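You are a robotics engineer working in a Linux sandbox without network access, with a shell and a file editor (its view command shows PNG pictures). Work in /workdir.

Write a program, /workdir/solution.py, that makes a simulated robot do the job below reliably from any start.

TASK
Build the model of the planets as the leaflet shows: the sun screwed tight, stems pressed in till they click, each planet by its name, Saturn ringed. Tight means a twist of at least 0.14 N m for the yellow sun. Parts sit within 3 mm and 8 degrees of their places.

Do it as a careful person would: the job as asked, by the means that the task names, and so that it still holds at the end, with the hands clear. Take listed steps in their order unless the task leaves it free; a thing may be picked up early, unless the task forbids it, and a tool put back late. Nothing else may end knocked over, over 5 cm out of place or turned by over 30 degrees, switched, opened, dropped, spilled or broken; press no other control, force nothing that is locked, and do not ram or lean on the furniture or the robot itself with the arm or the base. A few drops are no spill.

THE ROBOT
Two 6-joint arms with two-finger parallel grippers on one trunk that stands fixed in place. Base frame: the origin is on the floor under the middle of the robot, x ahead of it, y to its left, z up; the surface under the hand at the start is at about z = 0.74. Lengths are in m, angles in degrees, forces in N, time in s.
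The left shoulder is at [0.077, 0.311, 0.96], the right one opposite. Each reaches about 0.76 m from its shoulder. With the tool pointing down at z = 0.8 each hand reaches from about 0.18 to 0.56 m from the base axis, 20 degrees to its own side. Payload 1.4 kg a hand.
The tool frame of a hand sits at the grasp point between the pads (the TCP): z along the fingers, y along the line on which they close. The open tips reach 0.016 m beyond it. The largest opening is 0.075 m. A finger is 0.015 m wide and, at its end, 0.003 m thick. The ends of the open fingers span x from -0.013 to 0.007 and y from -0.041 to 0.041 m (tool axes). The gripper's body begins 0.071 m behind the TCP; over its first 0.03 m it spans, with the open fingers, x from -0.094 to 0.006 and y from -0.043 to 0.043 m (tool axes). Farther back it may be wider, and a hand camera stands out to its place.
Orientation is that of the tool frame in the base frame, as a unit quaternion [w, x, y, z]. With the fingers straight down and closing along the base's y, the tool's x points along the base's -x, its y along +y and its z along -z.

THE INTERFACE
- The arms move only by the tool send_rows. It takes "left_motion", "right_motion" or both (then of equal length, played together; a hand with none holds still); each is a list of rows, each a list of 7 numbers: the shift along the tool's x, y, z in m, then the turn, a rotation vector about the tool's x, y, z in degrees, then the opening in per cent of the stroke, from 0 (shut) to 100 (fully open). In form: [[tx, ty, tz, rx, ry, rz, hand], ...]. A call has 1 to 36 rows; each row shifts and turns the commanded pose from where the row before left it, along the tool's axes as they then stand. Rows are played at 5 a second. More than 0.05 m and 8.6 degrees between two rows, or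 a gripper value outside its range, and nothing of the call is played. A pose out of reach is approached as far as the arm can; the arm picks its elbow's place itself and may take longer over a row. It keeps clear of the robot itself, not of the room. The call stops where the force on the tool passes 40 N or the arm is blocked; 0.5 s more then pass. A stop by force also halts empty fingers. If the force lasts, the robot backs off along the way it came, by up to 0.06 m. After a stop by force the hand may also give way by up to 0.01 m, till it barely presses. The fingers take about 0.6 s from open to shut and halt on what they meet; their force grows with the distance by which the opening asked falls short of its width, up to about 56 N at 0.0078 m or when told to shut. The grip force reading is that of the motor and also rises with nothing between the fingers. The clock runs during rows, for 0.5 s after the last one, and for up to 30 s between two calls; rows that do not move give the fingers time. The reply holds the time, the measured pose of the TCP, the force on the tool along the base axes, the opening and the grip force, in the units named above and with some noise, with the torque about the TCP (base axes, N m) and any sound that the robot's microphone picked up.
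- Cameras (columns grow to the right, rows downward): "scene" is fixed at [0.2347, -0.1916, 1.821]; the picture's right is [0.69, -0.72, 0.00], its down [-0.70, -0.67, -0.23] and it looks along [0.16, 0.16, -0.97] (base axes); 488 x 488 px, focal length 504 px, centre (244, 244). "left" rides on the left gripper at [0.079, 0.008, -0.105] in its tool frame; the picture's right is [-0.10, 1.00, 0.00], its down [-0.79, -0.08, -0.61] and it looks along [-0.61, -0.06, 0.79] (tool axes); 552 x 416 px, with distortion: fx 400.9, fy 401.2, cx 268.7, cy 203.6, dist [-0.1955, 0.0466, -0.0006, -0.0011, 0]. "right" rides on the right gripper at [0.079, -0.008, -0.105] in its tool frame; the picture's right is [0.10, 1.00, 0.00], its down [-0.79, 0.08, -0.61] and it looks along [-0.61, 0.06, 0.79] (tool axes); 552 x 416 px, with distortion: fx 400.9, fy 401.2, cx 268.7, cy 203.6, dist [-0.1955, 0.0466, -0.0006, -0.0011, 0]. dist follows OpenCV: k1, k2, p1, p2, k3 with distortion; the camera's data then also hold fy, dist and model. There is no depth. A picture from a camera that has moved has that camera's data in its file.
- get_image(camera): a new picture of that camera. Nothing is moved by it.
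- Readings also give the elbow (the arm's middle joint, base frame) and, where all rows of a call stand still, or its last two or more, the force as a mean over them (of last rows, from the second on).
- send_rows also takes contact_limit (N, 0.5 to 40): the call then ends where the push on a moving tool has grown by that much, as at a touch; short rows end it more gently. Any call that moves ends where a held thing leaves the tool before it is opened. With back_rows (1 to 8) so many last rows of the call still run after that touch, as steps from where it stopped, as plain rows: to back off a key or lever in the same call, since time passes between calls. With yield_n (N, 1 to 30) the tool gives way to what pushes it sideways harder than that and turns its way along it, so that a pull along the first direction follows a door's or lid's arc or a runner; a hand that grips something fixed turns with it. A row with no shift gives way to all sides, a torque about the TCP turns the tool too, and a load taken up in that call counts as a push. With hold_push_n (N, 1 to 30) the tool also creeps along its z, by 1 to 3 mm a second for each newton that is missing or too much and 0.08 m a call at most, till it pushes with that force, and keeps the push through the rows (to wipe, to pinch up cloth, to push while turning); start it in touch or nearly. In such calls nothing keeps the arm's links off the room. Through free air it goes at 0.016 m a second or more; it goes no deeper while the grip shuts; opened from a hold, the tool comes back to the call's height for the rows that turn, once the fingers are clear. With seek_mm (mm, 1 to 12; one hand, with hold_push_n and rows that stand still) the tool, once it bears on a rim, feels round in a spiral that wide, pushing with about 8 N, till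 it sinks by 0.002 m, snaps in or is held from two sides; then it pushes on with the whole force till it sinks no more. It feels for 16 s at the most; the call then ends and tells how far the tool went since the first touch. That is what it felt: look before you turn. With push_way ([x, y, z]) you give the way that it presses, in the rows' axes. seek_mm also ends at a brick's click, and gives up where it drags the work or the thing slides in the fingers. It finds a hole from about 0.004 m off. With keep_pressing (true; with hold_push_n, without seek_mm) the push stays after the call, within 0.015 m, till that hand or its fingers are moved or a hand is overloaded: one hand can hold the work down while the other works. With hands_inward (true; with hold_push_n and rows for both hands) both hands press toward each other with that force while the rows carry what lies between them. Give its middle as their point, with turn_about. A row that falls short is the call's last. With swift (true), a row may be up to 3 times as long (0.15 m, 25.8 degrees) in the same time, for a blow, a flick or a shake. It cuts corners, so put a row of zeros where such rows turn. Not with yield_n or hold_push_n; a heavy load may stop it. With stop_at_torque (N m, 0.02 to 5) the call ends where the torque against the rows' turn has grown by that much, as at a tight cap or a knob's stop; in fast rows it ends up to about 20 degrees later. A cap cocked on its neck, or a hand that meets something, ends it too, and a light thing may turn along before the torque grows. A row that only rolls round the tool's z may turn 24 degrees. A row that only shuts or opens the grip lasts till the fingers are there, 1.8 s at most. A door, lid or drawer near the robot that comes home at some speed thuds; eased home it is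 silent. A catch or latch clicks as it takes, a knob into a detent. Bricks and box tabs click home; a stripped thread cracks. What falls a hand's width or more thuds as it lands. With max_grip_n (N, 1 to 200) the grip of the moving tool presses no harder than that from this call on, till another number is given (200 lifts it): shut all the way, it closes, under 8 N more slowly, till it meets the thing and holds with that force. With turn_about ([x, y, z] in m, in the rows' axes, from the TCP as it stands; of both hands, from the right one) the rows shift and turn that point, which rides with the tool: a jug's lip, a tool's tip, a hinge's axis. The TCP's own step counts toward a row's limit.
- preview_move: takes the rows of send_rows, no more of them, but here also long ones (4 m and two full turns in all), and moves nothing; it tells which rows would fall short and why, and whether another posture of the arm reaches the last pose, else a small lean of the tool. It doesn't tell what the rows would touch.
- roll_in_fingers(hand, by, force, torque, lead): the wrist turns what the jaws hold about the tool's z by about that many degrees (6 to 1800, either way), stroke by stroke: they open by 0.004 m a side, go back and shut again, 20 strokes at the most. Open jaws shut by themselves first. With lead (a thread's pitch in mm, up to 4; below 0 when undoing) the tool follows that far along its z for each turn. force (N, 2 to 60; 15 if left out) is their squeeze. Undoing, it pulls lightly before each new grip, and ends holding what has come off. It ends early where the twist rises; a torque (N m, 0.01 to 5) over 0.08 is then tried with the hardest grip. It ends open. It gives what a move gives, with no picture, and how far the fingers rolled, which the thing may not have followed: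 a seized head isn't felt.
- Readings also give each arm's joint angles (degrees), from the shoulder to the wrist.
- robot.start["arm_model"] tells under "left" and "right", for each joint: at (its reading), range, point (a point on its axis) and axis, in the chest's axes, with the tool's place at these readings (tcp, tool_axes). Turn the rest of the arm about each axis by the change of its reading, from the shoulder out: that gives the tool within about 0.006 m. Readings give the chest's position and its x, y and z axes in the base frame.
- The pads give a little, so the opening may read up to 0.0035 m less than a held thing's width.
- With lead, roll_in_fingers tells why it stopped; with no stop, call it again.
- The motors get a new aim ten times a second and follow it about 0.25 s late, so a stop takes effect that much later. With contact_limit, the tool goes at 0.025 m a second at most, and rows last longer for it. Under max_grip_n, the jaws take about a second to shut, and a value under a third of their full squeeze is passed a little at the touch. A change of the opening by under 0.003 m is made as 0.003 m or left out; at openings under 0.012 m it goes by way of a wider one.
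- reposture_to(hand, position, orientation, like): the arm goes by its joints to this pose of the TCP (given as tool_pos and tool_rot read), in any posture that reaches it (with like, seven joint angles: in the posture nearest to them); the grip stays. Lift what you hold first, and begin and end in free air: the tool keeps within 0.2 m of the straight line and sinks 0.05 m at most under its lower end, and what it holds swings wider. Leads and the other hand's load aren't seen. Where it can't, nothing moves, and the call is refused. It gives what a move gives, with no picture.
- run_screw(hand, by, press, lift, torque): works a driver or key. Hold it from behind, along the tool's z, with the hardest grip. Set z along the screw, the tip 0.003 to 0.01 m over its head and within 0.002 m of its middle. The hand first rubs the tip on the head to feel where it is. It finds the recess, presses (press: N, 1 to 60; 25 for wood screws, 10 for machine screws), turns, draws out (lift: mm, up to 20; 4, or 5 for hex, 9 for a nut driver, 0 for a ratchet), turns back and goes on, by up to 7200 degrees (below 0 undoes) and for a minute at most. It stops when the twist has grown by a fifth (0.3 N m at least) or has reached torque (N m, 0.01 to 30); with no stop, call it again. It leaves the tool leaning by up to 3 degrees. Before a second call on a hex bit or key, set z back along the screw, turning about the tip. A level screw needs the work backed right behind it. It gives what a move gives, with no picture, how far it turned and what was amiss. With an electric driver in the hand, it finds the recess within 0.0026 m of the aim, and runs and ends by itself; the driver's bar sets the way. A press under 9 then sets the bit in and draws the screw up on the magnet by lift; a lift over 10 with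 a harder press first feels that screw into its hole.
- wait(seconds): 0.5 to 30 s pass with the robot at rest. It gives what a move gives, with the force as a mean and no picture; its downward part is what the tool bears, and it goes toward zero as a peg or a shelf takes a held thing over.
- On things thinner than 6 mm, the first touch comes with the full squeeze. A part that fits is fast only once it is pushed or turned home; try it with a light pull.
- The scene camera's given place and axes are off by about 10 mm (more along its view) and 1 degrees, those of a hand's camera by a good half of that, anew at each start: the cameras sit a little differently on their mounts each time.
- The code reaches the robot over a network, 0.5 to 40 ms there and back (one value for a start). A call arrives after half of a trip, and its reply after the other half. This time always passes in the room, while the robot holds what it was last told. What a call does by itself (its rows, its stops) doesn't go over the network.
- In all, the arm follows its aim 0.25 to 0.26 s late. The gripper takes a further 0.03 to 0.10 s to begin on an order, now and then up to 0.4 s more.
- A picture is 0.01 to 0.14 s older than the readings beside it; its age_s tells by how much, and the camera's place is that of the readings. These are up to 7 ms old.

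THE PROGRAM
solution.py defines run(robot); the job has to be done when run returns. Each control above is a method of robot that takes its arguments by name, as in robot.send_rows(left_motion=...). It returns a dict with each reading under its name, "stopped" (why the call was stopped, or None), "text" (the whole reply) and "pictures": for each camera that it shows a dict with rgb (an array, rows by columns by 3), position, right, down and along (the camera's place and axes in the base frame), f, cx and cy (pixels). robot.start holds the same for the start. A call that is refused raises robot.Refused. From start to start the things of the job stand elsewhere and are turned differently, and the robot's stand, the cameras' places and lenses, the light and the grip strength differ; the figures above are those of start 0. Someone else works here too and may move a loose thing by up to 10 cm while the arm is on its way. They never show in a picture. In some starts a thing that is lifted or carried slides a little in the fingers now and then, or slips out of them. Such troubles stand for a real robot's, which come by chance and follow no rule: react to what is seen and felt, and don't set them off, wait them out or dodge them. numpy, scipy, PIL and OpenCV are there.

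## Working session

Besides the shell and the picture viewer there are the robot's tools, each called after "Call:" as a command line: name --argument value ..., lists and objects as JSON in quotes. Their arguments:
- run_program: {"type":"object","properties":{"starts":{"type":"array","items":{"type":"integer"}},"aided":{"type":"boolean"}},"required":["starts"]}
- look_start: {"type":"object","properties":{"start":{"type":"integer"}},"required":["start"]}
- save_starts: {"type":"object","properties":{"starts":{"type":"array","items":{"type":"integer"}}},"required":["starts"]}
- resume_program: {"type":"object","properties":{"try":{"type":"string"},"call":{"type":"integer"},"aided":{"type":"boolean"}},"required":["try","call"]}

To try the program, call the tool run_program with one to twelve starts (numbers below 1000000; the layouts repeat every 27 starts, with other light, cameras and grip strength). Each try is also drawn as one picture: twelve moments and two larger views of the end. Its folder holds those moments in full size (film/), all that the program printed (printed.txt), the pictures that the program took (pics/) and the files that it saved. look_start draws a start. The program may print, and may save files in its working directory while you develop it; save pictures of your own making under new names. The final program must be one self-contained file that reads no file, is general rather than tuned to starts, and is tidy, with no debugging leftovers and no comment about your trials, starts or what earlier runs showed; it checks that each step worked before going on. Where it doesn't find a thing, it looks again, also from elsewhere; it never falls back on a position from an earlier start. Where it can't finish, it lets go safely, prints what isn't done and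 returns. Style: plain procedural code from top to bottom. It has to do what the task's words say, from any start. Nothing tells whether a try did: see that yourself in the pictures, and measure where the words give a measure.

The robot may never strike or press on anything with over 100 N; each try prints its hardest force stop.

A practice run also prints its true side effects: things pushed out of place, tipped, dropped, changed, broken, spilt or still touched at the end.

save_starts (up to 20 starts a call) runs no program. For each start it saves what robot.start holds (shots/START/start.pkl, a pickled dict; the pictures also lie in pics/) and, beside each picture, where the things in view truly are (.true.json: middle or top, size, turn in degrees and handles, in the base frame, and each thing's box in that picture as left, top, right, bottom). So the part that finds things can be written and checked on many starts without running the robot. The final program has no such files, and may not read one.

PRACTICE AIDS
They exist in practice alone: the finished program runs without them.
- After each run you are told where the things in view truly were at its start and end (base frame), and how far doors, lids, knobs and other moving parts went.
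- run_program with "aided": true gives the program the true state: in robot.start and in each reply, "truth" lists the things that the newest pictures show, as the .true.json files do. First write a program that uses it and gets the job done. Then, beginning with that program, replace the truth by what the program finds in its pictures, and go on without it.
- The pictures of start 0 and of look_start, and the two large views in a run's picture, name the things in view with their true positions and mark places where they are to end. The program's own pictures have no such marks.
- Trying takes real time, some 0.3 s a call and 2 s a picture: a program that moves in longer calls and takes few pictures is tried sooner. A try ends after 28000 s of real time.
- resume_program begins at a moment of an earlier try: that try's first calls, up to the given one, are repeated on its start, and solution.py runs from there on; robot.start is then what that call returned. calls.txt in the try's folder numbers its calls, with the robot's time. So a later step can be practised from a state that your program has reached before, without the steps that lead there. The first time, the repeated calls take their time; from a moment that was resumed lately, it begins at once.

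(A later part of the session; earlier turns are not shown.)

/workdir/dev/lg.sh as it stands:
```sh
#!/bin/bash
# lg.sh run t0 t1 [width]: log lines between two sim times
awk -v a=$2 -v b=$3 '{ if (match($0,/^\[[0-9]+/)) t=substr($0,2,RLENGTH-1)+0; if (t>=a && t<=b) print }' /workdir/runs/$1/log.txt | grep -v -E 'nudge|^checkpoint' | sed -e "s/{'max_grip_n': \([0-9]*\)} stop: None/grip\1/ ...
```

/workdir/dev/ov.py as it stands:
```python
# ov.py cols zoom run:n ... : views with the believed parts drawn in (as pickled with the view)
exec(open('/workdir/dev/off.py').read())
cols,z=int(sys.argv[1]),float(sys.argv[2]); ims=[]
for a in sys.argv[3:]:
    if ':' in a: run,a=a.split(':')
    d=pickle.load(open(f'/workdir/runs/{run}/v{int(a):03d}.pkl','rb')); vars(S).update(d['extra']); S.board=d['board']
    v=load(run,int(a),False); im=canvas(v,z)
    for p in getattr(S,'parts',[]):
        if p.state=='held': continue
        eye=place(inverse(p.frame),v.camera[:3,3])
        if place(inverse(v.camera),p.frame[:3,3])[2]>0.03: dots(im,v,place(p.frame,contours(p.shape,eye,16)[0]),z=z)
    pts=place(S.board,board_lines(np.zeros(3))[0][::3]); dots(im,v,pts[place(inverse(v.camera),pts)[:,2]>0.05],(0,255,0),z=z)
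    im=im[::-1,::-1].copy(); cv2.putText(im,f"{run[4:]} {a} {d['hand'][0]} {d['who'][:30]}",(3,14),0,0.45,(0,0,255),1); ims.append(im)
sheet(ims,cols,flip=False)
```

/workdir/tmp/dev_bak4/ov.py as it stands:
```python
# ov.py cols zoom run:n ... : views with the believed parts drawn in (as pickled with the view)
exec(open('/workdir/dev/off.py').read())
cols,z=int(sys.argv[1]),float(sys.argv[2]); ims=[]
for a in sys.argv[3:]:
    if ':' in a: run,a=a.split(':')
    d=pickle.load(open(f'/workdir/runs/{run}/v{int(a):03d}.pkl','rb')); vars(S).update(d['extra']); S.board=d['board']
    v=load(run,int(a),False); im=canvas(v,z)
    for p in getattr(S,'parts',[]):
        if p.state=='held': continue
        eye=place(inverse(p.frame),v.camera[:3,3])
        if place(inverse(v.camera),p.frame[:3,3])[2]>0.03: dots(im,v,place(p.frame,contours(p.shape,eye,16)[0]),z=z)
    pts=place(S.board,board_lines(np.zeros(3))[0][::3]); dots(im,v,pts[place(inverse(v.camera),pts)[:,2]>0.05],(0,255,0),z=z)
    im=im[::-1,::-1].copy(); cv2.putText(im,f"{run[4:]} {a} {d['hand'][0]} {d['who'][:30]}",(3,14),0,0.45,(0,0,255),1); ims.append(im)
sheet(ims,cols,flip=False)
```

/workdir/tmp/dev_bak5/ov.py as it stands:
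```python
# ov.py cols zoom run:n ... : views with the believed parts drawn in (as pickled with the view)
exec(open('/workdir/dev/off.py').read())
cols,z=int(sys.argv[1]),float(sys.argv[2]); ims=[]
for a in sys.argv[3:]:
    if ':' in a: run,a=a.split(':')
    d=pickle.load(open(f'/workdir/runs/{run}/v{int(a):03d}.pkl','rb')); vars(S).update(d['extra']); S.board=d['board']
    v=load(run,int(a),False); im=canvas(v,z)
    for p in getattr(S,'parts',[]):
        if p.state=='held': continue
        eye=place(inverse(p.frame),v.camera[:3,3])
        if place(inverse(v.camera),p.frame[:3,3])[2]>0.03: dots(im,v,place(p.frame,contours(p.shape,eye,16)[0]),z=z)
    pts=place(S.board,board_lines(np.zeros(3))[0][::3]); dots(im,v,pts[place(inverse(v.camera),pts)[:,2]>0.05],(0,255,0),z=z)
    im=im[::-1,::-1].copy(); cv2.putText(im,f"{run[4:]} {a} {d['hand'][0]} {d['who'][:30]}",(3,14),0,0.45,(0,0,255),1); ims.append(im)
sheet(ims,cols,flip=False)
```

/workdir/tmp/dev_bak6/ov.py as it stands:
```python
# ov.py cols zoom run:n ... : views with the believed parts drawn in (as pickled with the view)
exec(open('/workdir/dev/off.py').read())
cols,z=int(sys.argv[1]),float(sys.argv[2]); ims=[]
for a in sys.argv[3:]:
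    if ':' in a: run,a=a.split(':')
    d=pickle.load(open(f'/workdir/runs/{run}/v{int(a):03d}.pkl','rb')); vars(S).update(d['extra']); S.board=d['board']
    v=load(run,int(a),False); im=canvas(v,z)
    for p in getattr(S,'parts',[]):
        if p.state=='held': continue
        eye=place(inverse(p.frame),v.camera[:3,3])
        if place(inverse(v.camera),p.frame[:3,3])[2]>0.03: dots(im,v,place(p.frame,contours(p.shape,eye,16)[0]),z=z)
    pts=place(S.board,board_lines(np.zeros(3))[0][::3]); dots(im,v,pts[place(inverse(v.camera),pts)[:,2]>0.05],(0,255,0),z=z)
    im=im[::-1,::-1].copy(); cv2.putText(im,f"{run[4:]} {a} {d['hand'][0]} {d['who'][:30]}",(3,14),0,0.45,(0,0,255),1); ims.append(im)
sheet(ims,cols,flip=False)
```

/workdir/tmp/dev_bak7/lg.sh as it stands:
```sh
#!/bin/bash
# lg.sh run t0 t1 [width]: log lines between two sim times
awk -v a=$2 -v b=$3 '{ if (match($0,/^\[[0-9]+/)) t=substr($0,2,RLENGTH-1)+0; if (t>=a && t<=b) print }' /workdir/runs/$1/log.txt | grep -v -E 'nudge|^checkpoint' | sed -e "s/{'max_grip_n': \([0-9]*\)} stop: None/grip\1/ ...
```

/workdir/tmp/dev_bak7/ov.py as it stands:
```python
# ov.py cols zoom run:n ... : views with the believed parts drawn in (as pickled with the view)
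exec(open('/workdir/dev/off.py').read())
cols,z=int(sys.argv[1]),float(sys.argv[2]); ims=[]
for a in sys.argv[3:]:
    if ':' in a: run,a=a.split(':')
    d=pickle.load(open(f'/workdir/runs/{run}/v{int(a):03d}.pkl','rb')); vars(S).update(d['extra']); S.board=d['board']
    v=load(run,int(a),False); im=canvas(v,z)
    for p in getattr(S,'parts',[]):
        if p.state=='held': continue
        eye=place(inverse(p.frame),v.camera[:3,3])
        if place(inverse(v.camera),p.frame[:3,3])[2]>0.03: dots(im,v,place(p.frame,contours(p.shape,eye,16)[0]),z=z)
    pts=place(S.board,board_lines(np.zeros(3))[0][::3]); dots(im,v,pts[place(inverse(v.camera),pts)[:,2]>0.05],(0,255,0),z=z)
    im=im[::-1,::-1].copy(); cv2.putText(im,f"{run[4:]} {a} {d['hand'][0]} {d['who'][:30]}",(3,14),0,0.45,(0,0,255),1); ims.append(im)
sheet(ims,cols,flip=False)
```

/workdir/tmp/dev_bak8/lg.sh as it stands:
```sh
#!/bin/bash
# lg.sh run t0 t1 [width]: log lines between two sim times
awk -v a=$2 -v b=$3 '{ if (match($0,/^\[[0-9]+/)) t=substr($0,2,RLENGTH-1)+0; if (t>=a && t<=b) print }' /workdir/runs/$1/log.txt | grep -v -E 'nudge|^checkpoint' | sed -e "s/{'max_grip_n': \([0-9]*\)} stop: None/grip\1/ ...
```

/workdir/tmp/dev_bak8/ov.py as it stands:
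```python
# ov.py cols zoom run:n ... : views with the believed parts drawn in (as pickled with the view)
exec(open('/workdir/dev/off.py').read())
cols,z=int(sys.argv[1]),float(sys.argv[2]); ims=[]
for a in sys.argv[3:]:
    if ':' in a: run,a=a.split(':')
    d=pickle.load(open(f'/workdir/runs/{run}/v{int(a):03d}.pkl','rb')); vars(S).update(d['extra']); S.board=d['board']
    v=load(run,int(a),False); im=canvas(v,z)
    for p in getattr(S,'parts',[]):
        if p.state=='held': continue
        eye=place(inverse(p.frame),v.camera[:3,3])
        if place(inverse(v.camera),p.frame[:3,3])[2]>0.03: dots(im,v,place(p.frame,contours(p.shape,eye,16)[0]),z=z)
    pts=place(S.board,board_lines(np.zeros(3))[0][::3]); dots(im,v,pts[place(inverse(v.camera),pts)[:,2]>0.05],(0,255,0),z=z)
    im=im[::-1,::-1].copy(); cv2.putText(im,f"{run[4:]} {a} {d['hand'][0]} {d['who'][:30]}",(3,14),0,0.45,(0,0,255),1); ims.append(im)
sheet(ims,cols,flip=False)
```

```bash
cd /workdir; grep -E "^\[(72[0-9]|86[0-9]|119[0-9]) .*v[0-9]+ " runs/052_start175/log.txt | awk '{print $1,$3}' | uniq | tr '\n' ' '; python3 dev/ov.py 3 1 052_start175:84 88 89 91 130 131
```

```text
[721 v119 [723 v120 [860 v147 [867 v148 [1191 v271 
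```

View /workdir/tmp/a.png

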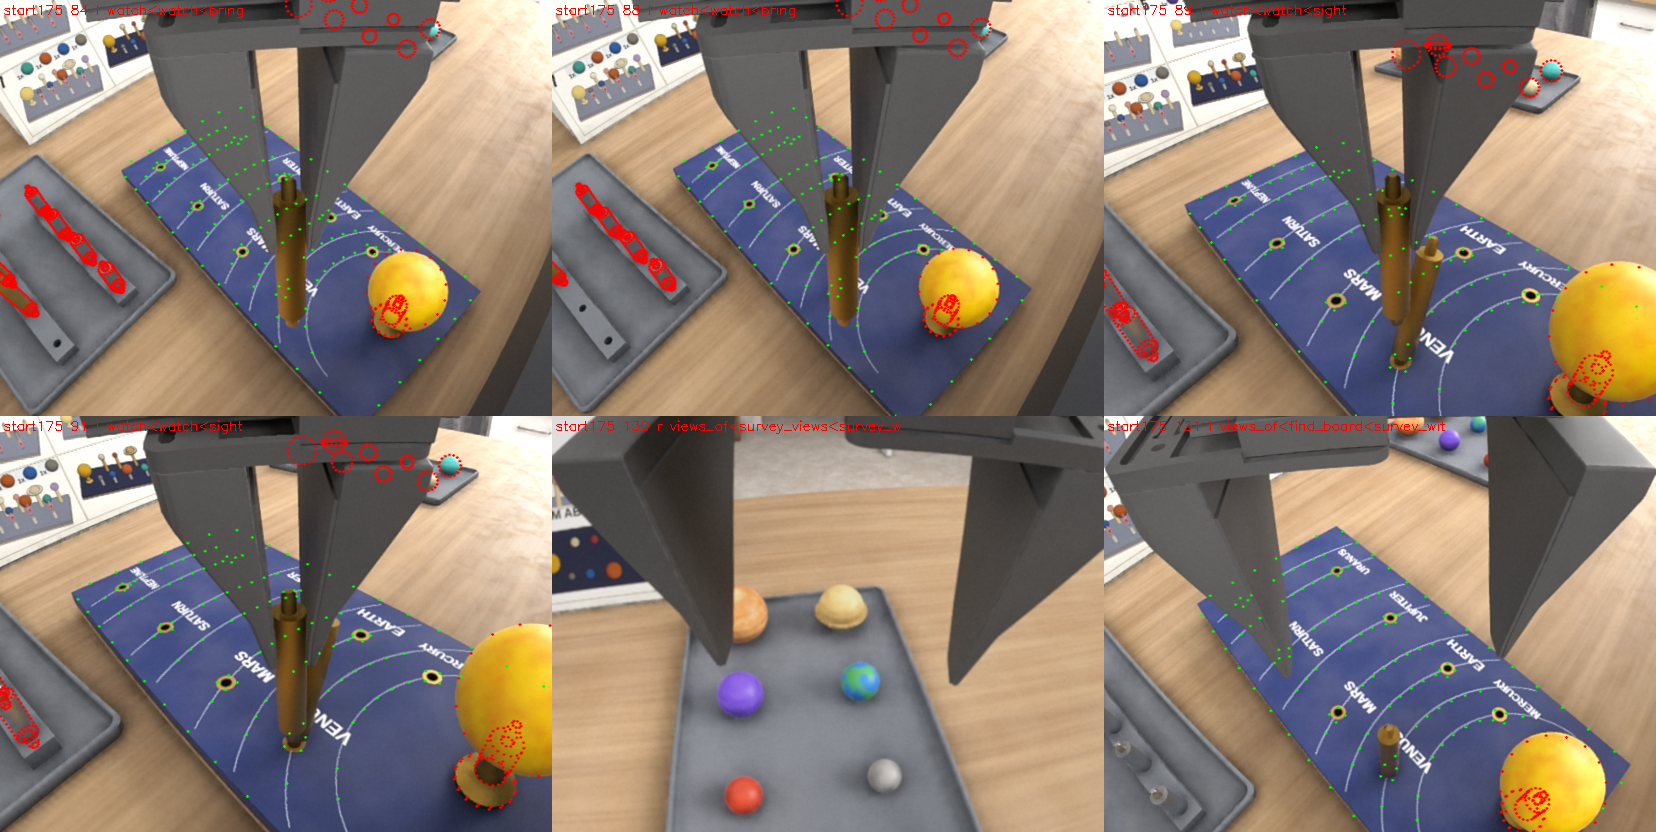

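```bash
cd /workdir; cat > dev/fl.sh <<'E'
#!/bin/bash
# fl.sh run [before] [pattern] [width]: lines before each failure
grep -v -E "nudge|^checkp" /workdir/runs/$1/log.txt | grep -B${2:-3} "FAILED.*$3" | sed -e "s/{'max_grip_n': \([0-9]*\)} stop: None/grip\1/" -e 's/  */ /g' -e 's/ \[\]$//' | cut -c1-${4:-150}
E
chmod +x dev/fl.sh; dev/fl.sh 052_start177 3 short; dev/fl.sh 052_start177 24 "Saturn is" | grep -v shows | cut -c1-110; dev/fl.sh 052_start181 4
```

```text
[1266 c964] l grip200 F [1.7, 0.2, -1.4] gap 0.0257 tool [444.6 415.9 781.6] tilt49.7 cmd-read [ 0.8 -1.7 -1.3]
[1272 c966] travel l [445.2 421.6 836.7] head18 tilt15 room48
[1272 c967] v236 short/racked FAIL q0.17 s1.00 at[450.2 423.2 759.3] d[0. 0. 0.] lean0.0 intool[15.4 -1.4 78.8]
[1272 c967] FAILED the short part is not where it was come_to<take<take<fetch<set_stem
--
[1278 c972] r grip200 F [1.4, 0.8, -0.3] gap 0.075 tool [ 267.8 -462.7 949.5] tilt5.2 cmd-read [0.9 1.2 0. ]
[1282 c975] travel l [445.2 421.6 836.7] head18 tilt15 room48
[1282 c976] v237 short/racked FAIL q0.17 s1.00 at[450.2 423.2 759.3] d[0. 0. 0.] lean0.0 intool[12.5 -0.3 76.2]
[1282 c976] FAILED the short part is not where it was come_to<take<take<fetch<set_stem
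--
[1423 c1050] v267 short/loose FAIL q0.29 s0.97 at[462. 379.3 755.3] d[0. 0. 0.] lean105.8 intool[-20.1 0.1 24.4]
[1427 c1054] l grip200 F [-2.4, -0.6, 0.1] gap 0.0112 tool [459.3 360.1 760.5] tilt0.0 cmd-read [ 1.7 -0.4 3.2]
[1428 c1055] l grip20 F [-2.2, 0.0, 0.5] gap 0.0107 tool [459.6 360.3 760.5] tilt0.0 cmd-read [ 1.4 -0.6 3.1]
[1429 c1056] FAILED the short part was missed take<take<lay_out<take_lying<stand_up
[2081 c1589] v410 Saturn/placed ok q0.93 s0.75 at[341.9 27.5 836.6] d[-4.7 -1.4 2.5] lean3.3 intool[-35.4 -52.
[2086 c1590] travel r [334. 21.1 872. ] head50 tilt10 room33
[2086 c1591] v411 Saturn/placed ok q0.78 s1.00 at[341.1 31.2 835.7] d[-4.4 0.5 4.4] lean3.4 intool[-3.8 0.8 38
[2090 c1592] travel r [339.6 19.5 872. ] head100 tilt10 room29
[2090 c1593] v412 Saturn/placed ok q0.91 s0.35 at[335.5 32.1 834.9] d[-3.1 0.2 4.7] lean1.6 intool[-8.3 3.1 40
[2096 c1594] travel r [331.6 26.3 872. ] head-0 tilt10 room28
[2096 c1595] v413 Saturn/placed ok q1.00 s0.33 at[342.5 27.2 834.5] d[-3.3 0.1 3.9] lean2.8 intool[-4.1 2. 42.
[2105 c1597] travel r [339.2 25.7 872.7] head145 tilt0 room23
[2105 c1598] v414 Saturn/placed ok q0.95 s0.34 at[334.2 29.2 833.9] d[-3. 0.1 4.5] lean2.2 intool[-6.5 3.1 35.
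[2116 c1600] travel r [337.7 27. 872.7] head-45 tilt0 room23
[2116 c1601] v415 Saturn/placed ok q0.98 s1.00 at[341.4 25.1 834.4] d[-4.2 1.1 3.8] lean2.2 intool[-3.8 2.8 37
[2123 c1604] v416 Saturn/placed ok q0.54 s1.00 at[338.7 30. 841.5] d[-3.7 -0.9 -1.9] lean3.1 intool[-32.4 -4.6
[2128 c1607] v417 Saturn/placed ok q1.00 s0.36 at[336.2 29.7 835.6] d[-2.6 0.9 3.7] lean3.0 intool[-42. 34.6 1
[2136 c1610] v418 Saturn/placed ok q0.95 s0.38 at[339.9 26.7 835.4] d[-3.2 -0.3 3.2] lean3.3 intool[-57.4 -20.
[2136 c1610] FAILED Saturn is not in its place confirm<inspect<traced<persist<persist
[295 c182] v61 sun/placed ok q0.96 s1.00 at[512. 132.8 824.2] d[0.4 0. 0.2] lean0.0 intool[-3.7 -0.1 57. ]
[297 c184] v62 sun/placed ok q0.90 s1.00 at[511.6 131.9 823.5] d[0.5 0. 0.4] lean0.0 intool[-3.3 -0.3 25.9]
[300 c188] v63 sun/placed ok q0.94 s1.00 at[511.7 132.2 823.9] d[ 0.1 -0. 0. ] lean0.0 intool[-3.1 -0.7 2.8]
[304 c191] l grip8 F [1.8, 0.5, 0.8] gap 0.0526 tool [511.5 128.9 826.8] tilt-0.0 cmd-read [ 0.8 -0.4 1.7]
[311 c196] FAILED the hand was stopped at the sun roll_round<turn_sun<turn_sun<screw_sun<traced
--
[331 c211] v67 sun/placed ok q0.96 s1.00 at[512.1 133.3 823.4] d[0.1 0.1 0.3] lean0.0 intool[-4.7 0.2 4.6]
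[335 c213] l grip8 F [1.4, -1.1, 0.1] gap 0.0526 tool [511.7 130.3 822.9] tilt-0.3 cmd-read [0. 1.8 3.9]
[349 c223] l grip200 F [-1.1, 0.7, 0.2] gap 0.0724 tool [512.9 134.8 820. ] tilt1.0 cmd-read [0.5 0.6 0.7]
[349 c223] turn (105, -105, 30) -105 [0.12 0.09 0.05 0.11 0.08 0.06 0.12] h 61.6 yaw -169.3
[352 c224] FAILED the hand was stopped at the sun roll_round<take_sun<screw_sun<traced<persist
--
[1629 c1183] travel r [ 628.1 -198.3 824.2] head10 tilt30 room32
[1629 c1184] v306 Jupiter/loose ok q0.94 s1.00 at[ 635.1 -200.2 770.8] d[-0.2 -3.2 1.5] lean0.0 intool[22.5 -3.6 48.5]
[1633 c1189] v307 Jupiter/loose ok q0.98 s1.00 at[ 634.4 -199.8 770.8] d[ 0.4 0.6 -0.3] lean0.0 intool[ 6.5 0.5 20.5]
[1638 c1194] r grip200 F [-2.5, -1.4, -0.3] gap 0.0493 tool [ 627.7 -200.6 785.7] tilt29.9 cmd-read [-0.5 2.1 -5. ]
[1645 c1203] FAILED the fingers did not get down to the Jupiter part take<take<fetch<set_planet<traced
```

```bash
cd /workdir; dev/lg.sh 052_start177 1250 1270 140 | sed 's/  */ /g' | tail -12; grep -E "DRAG| board " runs/052_start181/log.txt | cut -c1-100;  python3 dev/ov.py 3 1 052_start177:233 235 236 415 052_start181:307 308
```

```text
[1256 c953] v233 racks True [449.9 424.4 759.4] d [-0.6 0.6 -0.1]
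[1259 c956] push4/0 off [-1.5 -3.2 -5.5] lean5.2 F [0.5, 0.8, 3.1] T [0.03, -0.03, 0.04]
[1260 c957] push4/0 off [-1.2 -3.2 -7.8] lean5.0 F [1.5, 1.7, 2.3] T [0.07, -0.12, 0.07]
[1260 c958] v234 short/held q0.62/0.59 s0.56 d[-0.1 0. -0. ] lean5.0 intool[12. -0.2 21.5] gap0.0107
[1260 c958] v234 racks True [450.2 423.2 759.3] d [ 0.2 -1.2 -0.1]
[1260 c958] sunk? True [-1.4 -1.9 -7.7] est [449.6 423.3 776.5] true ('short silver stem', [0.432, 0.428, 0.774], 2)
[1260 c958] IN short 116
[1262 c959] push5/0 off [ -1.8 -2.6 -10.6] lean5.2 F [1.3, 0.3, 2.5] T [0.09, -0.17, 0.01]
[1262 c960] v235 short/held q0.39/0.53 s0.51 d[-2.1 0.9 1.9] lean3.4 intool[10. 0.7 23.4] gap0.0107
[1262 c960] v235 racks True [450.2 423.2 759.3] d [0. 0. 0.]
[1263 c961] SEAT short [-0. 2.5 -9.5] ('short silver stem', [0.432, 0.427, 0.771], 2)
[1266 c964] l grip200 F [1.7, 0.2, -1.4] gap 0.0257 tool [444.6 415.9 781.6] tilt49.7 cmd-read [ 0.8 -1.7 -1.3]
[182 c88] board [485.1 118.8 762. ] -175.7 parts post[617 129 762] long[440 383 787] long[485 380 78
[207 c106] DRAG [-31.8 31.8] got [-30.3 35.2] turn plan 6.6 got 7.8 awk 42.7
[232 c128] DRAG [-83.1 -34.4] got [-75.7 -33.3] turn plan -3.4 got -1.8 awk 17.2
[481 c286] board [379.9 107.5 761.7] -169.7 parts post[510 131 762] sun[510 131 823] long[440 383 78
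```

View /workdir/tmp/a.png

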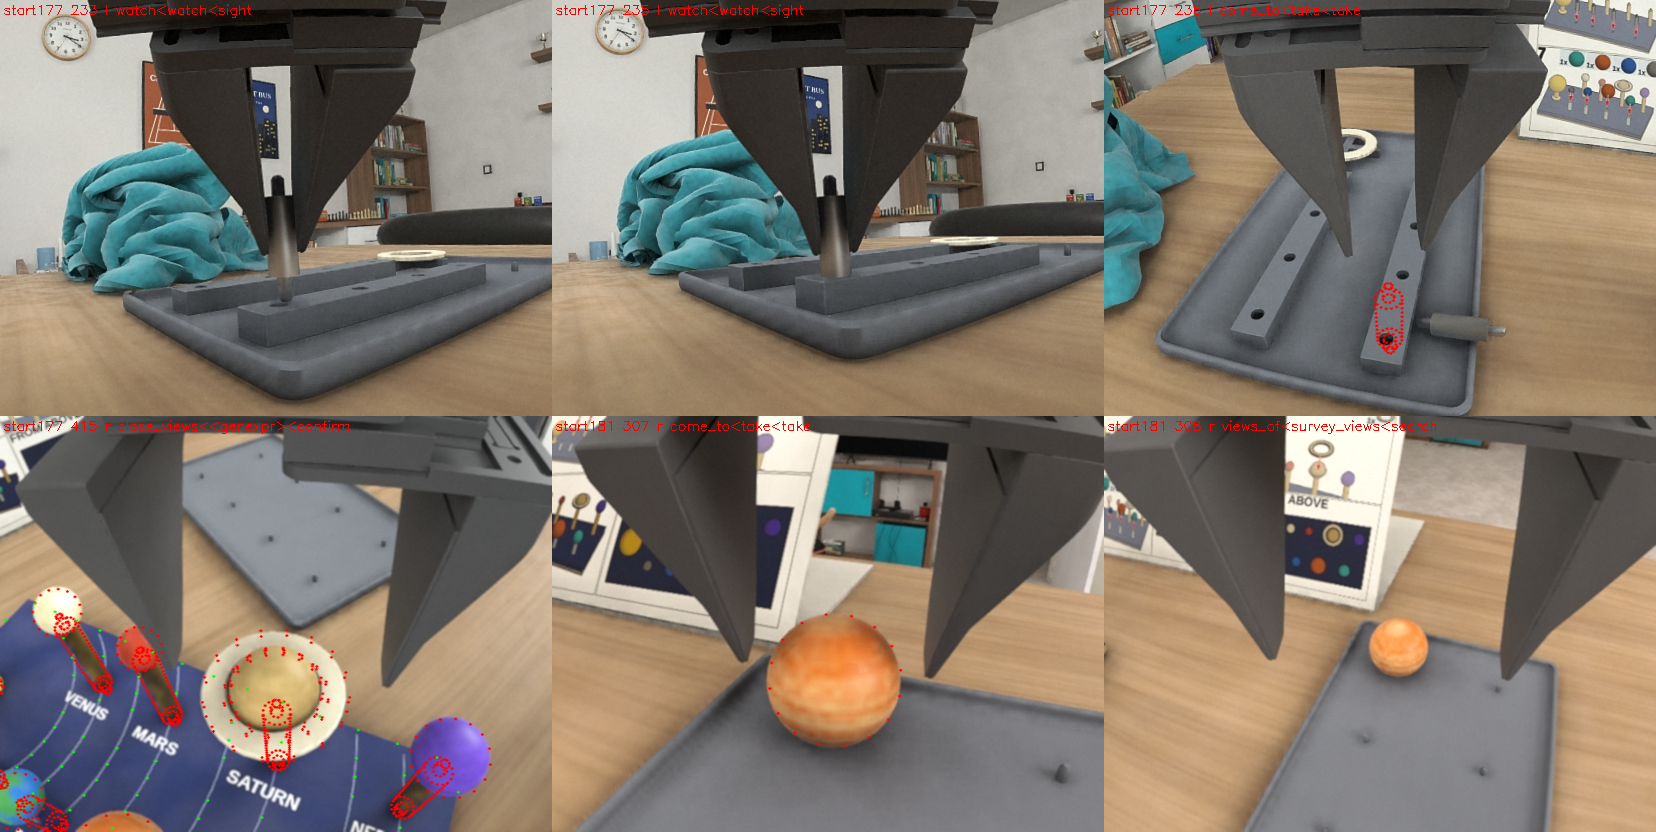

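```bash
cd /workdir/dev; ls; wc -l m*.py; cat build.sh
```

```text
__pycache__
ba0.py
ba1.py
build.sh
cal.py
cal2.py
cal3.py
cam.py
cr.py
crop.py
cs.py
ed.py
en.py
fl.sh
harness.py
hv.py
ins.py
kin.py
lay.py
lg.sh
m1_base.py
m2_board.py
m3_parts.py
m4_table.py
m5_grip.py
m6_drag.py
m6_lying.py
m7_build.py
m8_begin.py
mont.py
off.py
ov.py
pl.py
rk.py
slip.py
sum.sh
tr.py
trk.py
v.py
vm.py
world.py
x1.py
x10.py
x11.py
x12.py
x13.py
x14.py
x15.py
x16.py
x17.py
x18.py
x19.py
x2.py
x20.py
x3.py
x30.py
x4.py
x5.py
x6.py
x7.py
x8.py
x9.py
x_survey.py
xbase.py
xfull.py
xlib.py
xlie.py
xlog.py
   402 m1_base.py
   402 m2_board.py
   323 m3_parts.py
   266 m4_table.py
   404 m5_grip.py
   116 m6_drag.py
   182 m6_lying.py
   179 m7_build.py
   159 m8_begin.py
    12 mont.py
  2445 total
#!/bin/bash
# build.sh [experiment.py]: dev build with harness, or the final one without arguments
cd /workdir/dev
if [ -n "$1" ]; then cat m[1-9]*.py harness.py "$1" > ../solution.py; else cat m[1-9]*.py > ../solution.py; fi
python3 -m py_compile ../solution.py && wc -l ../solution.py
```

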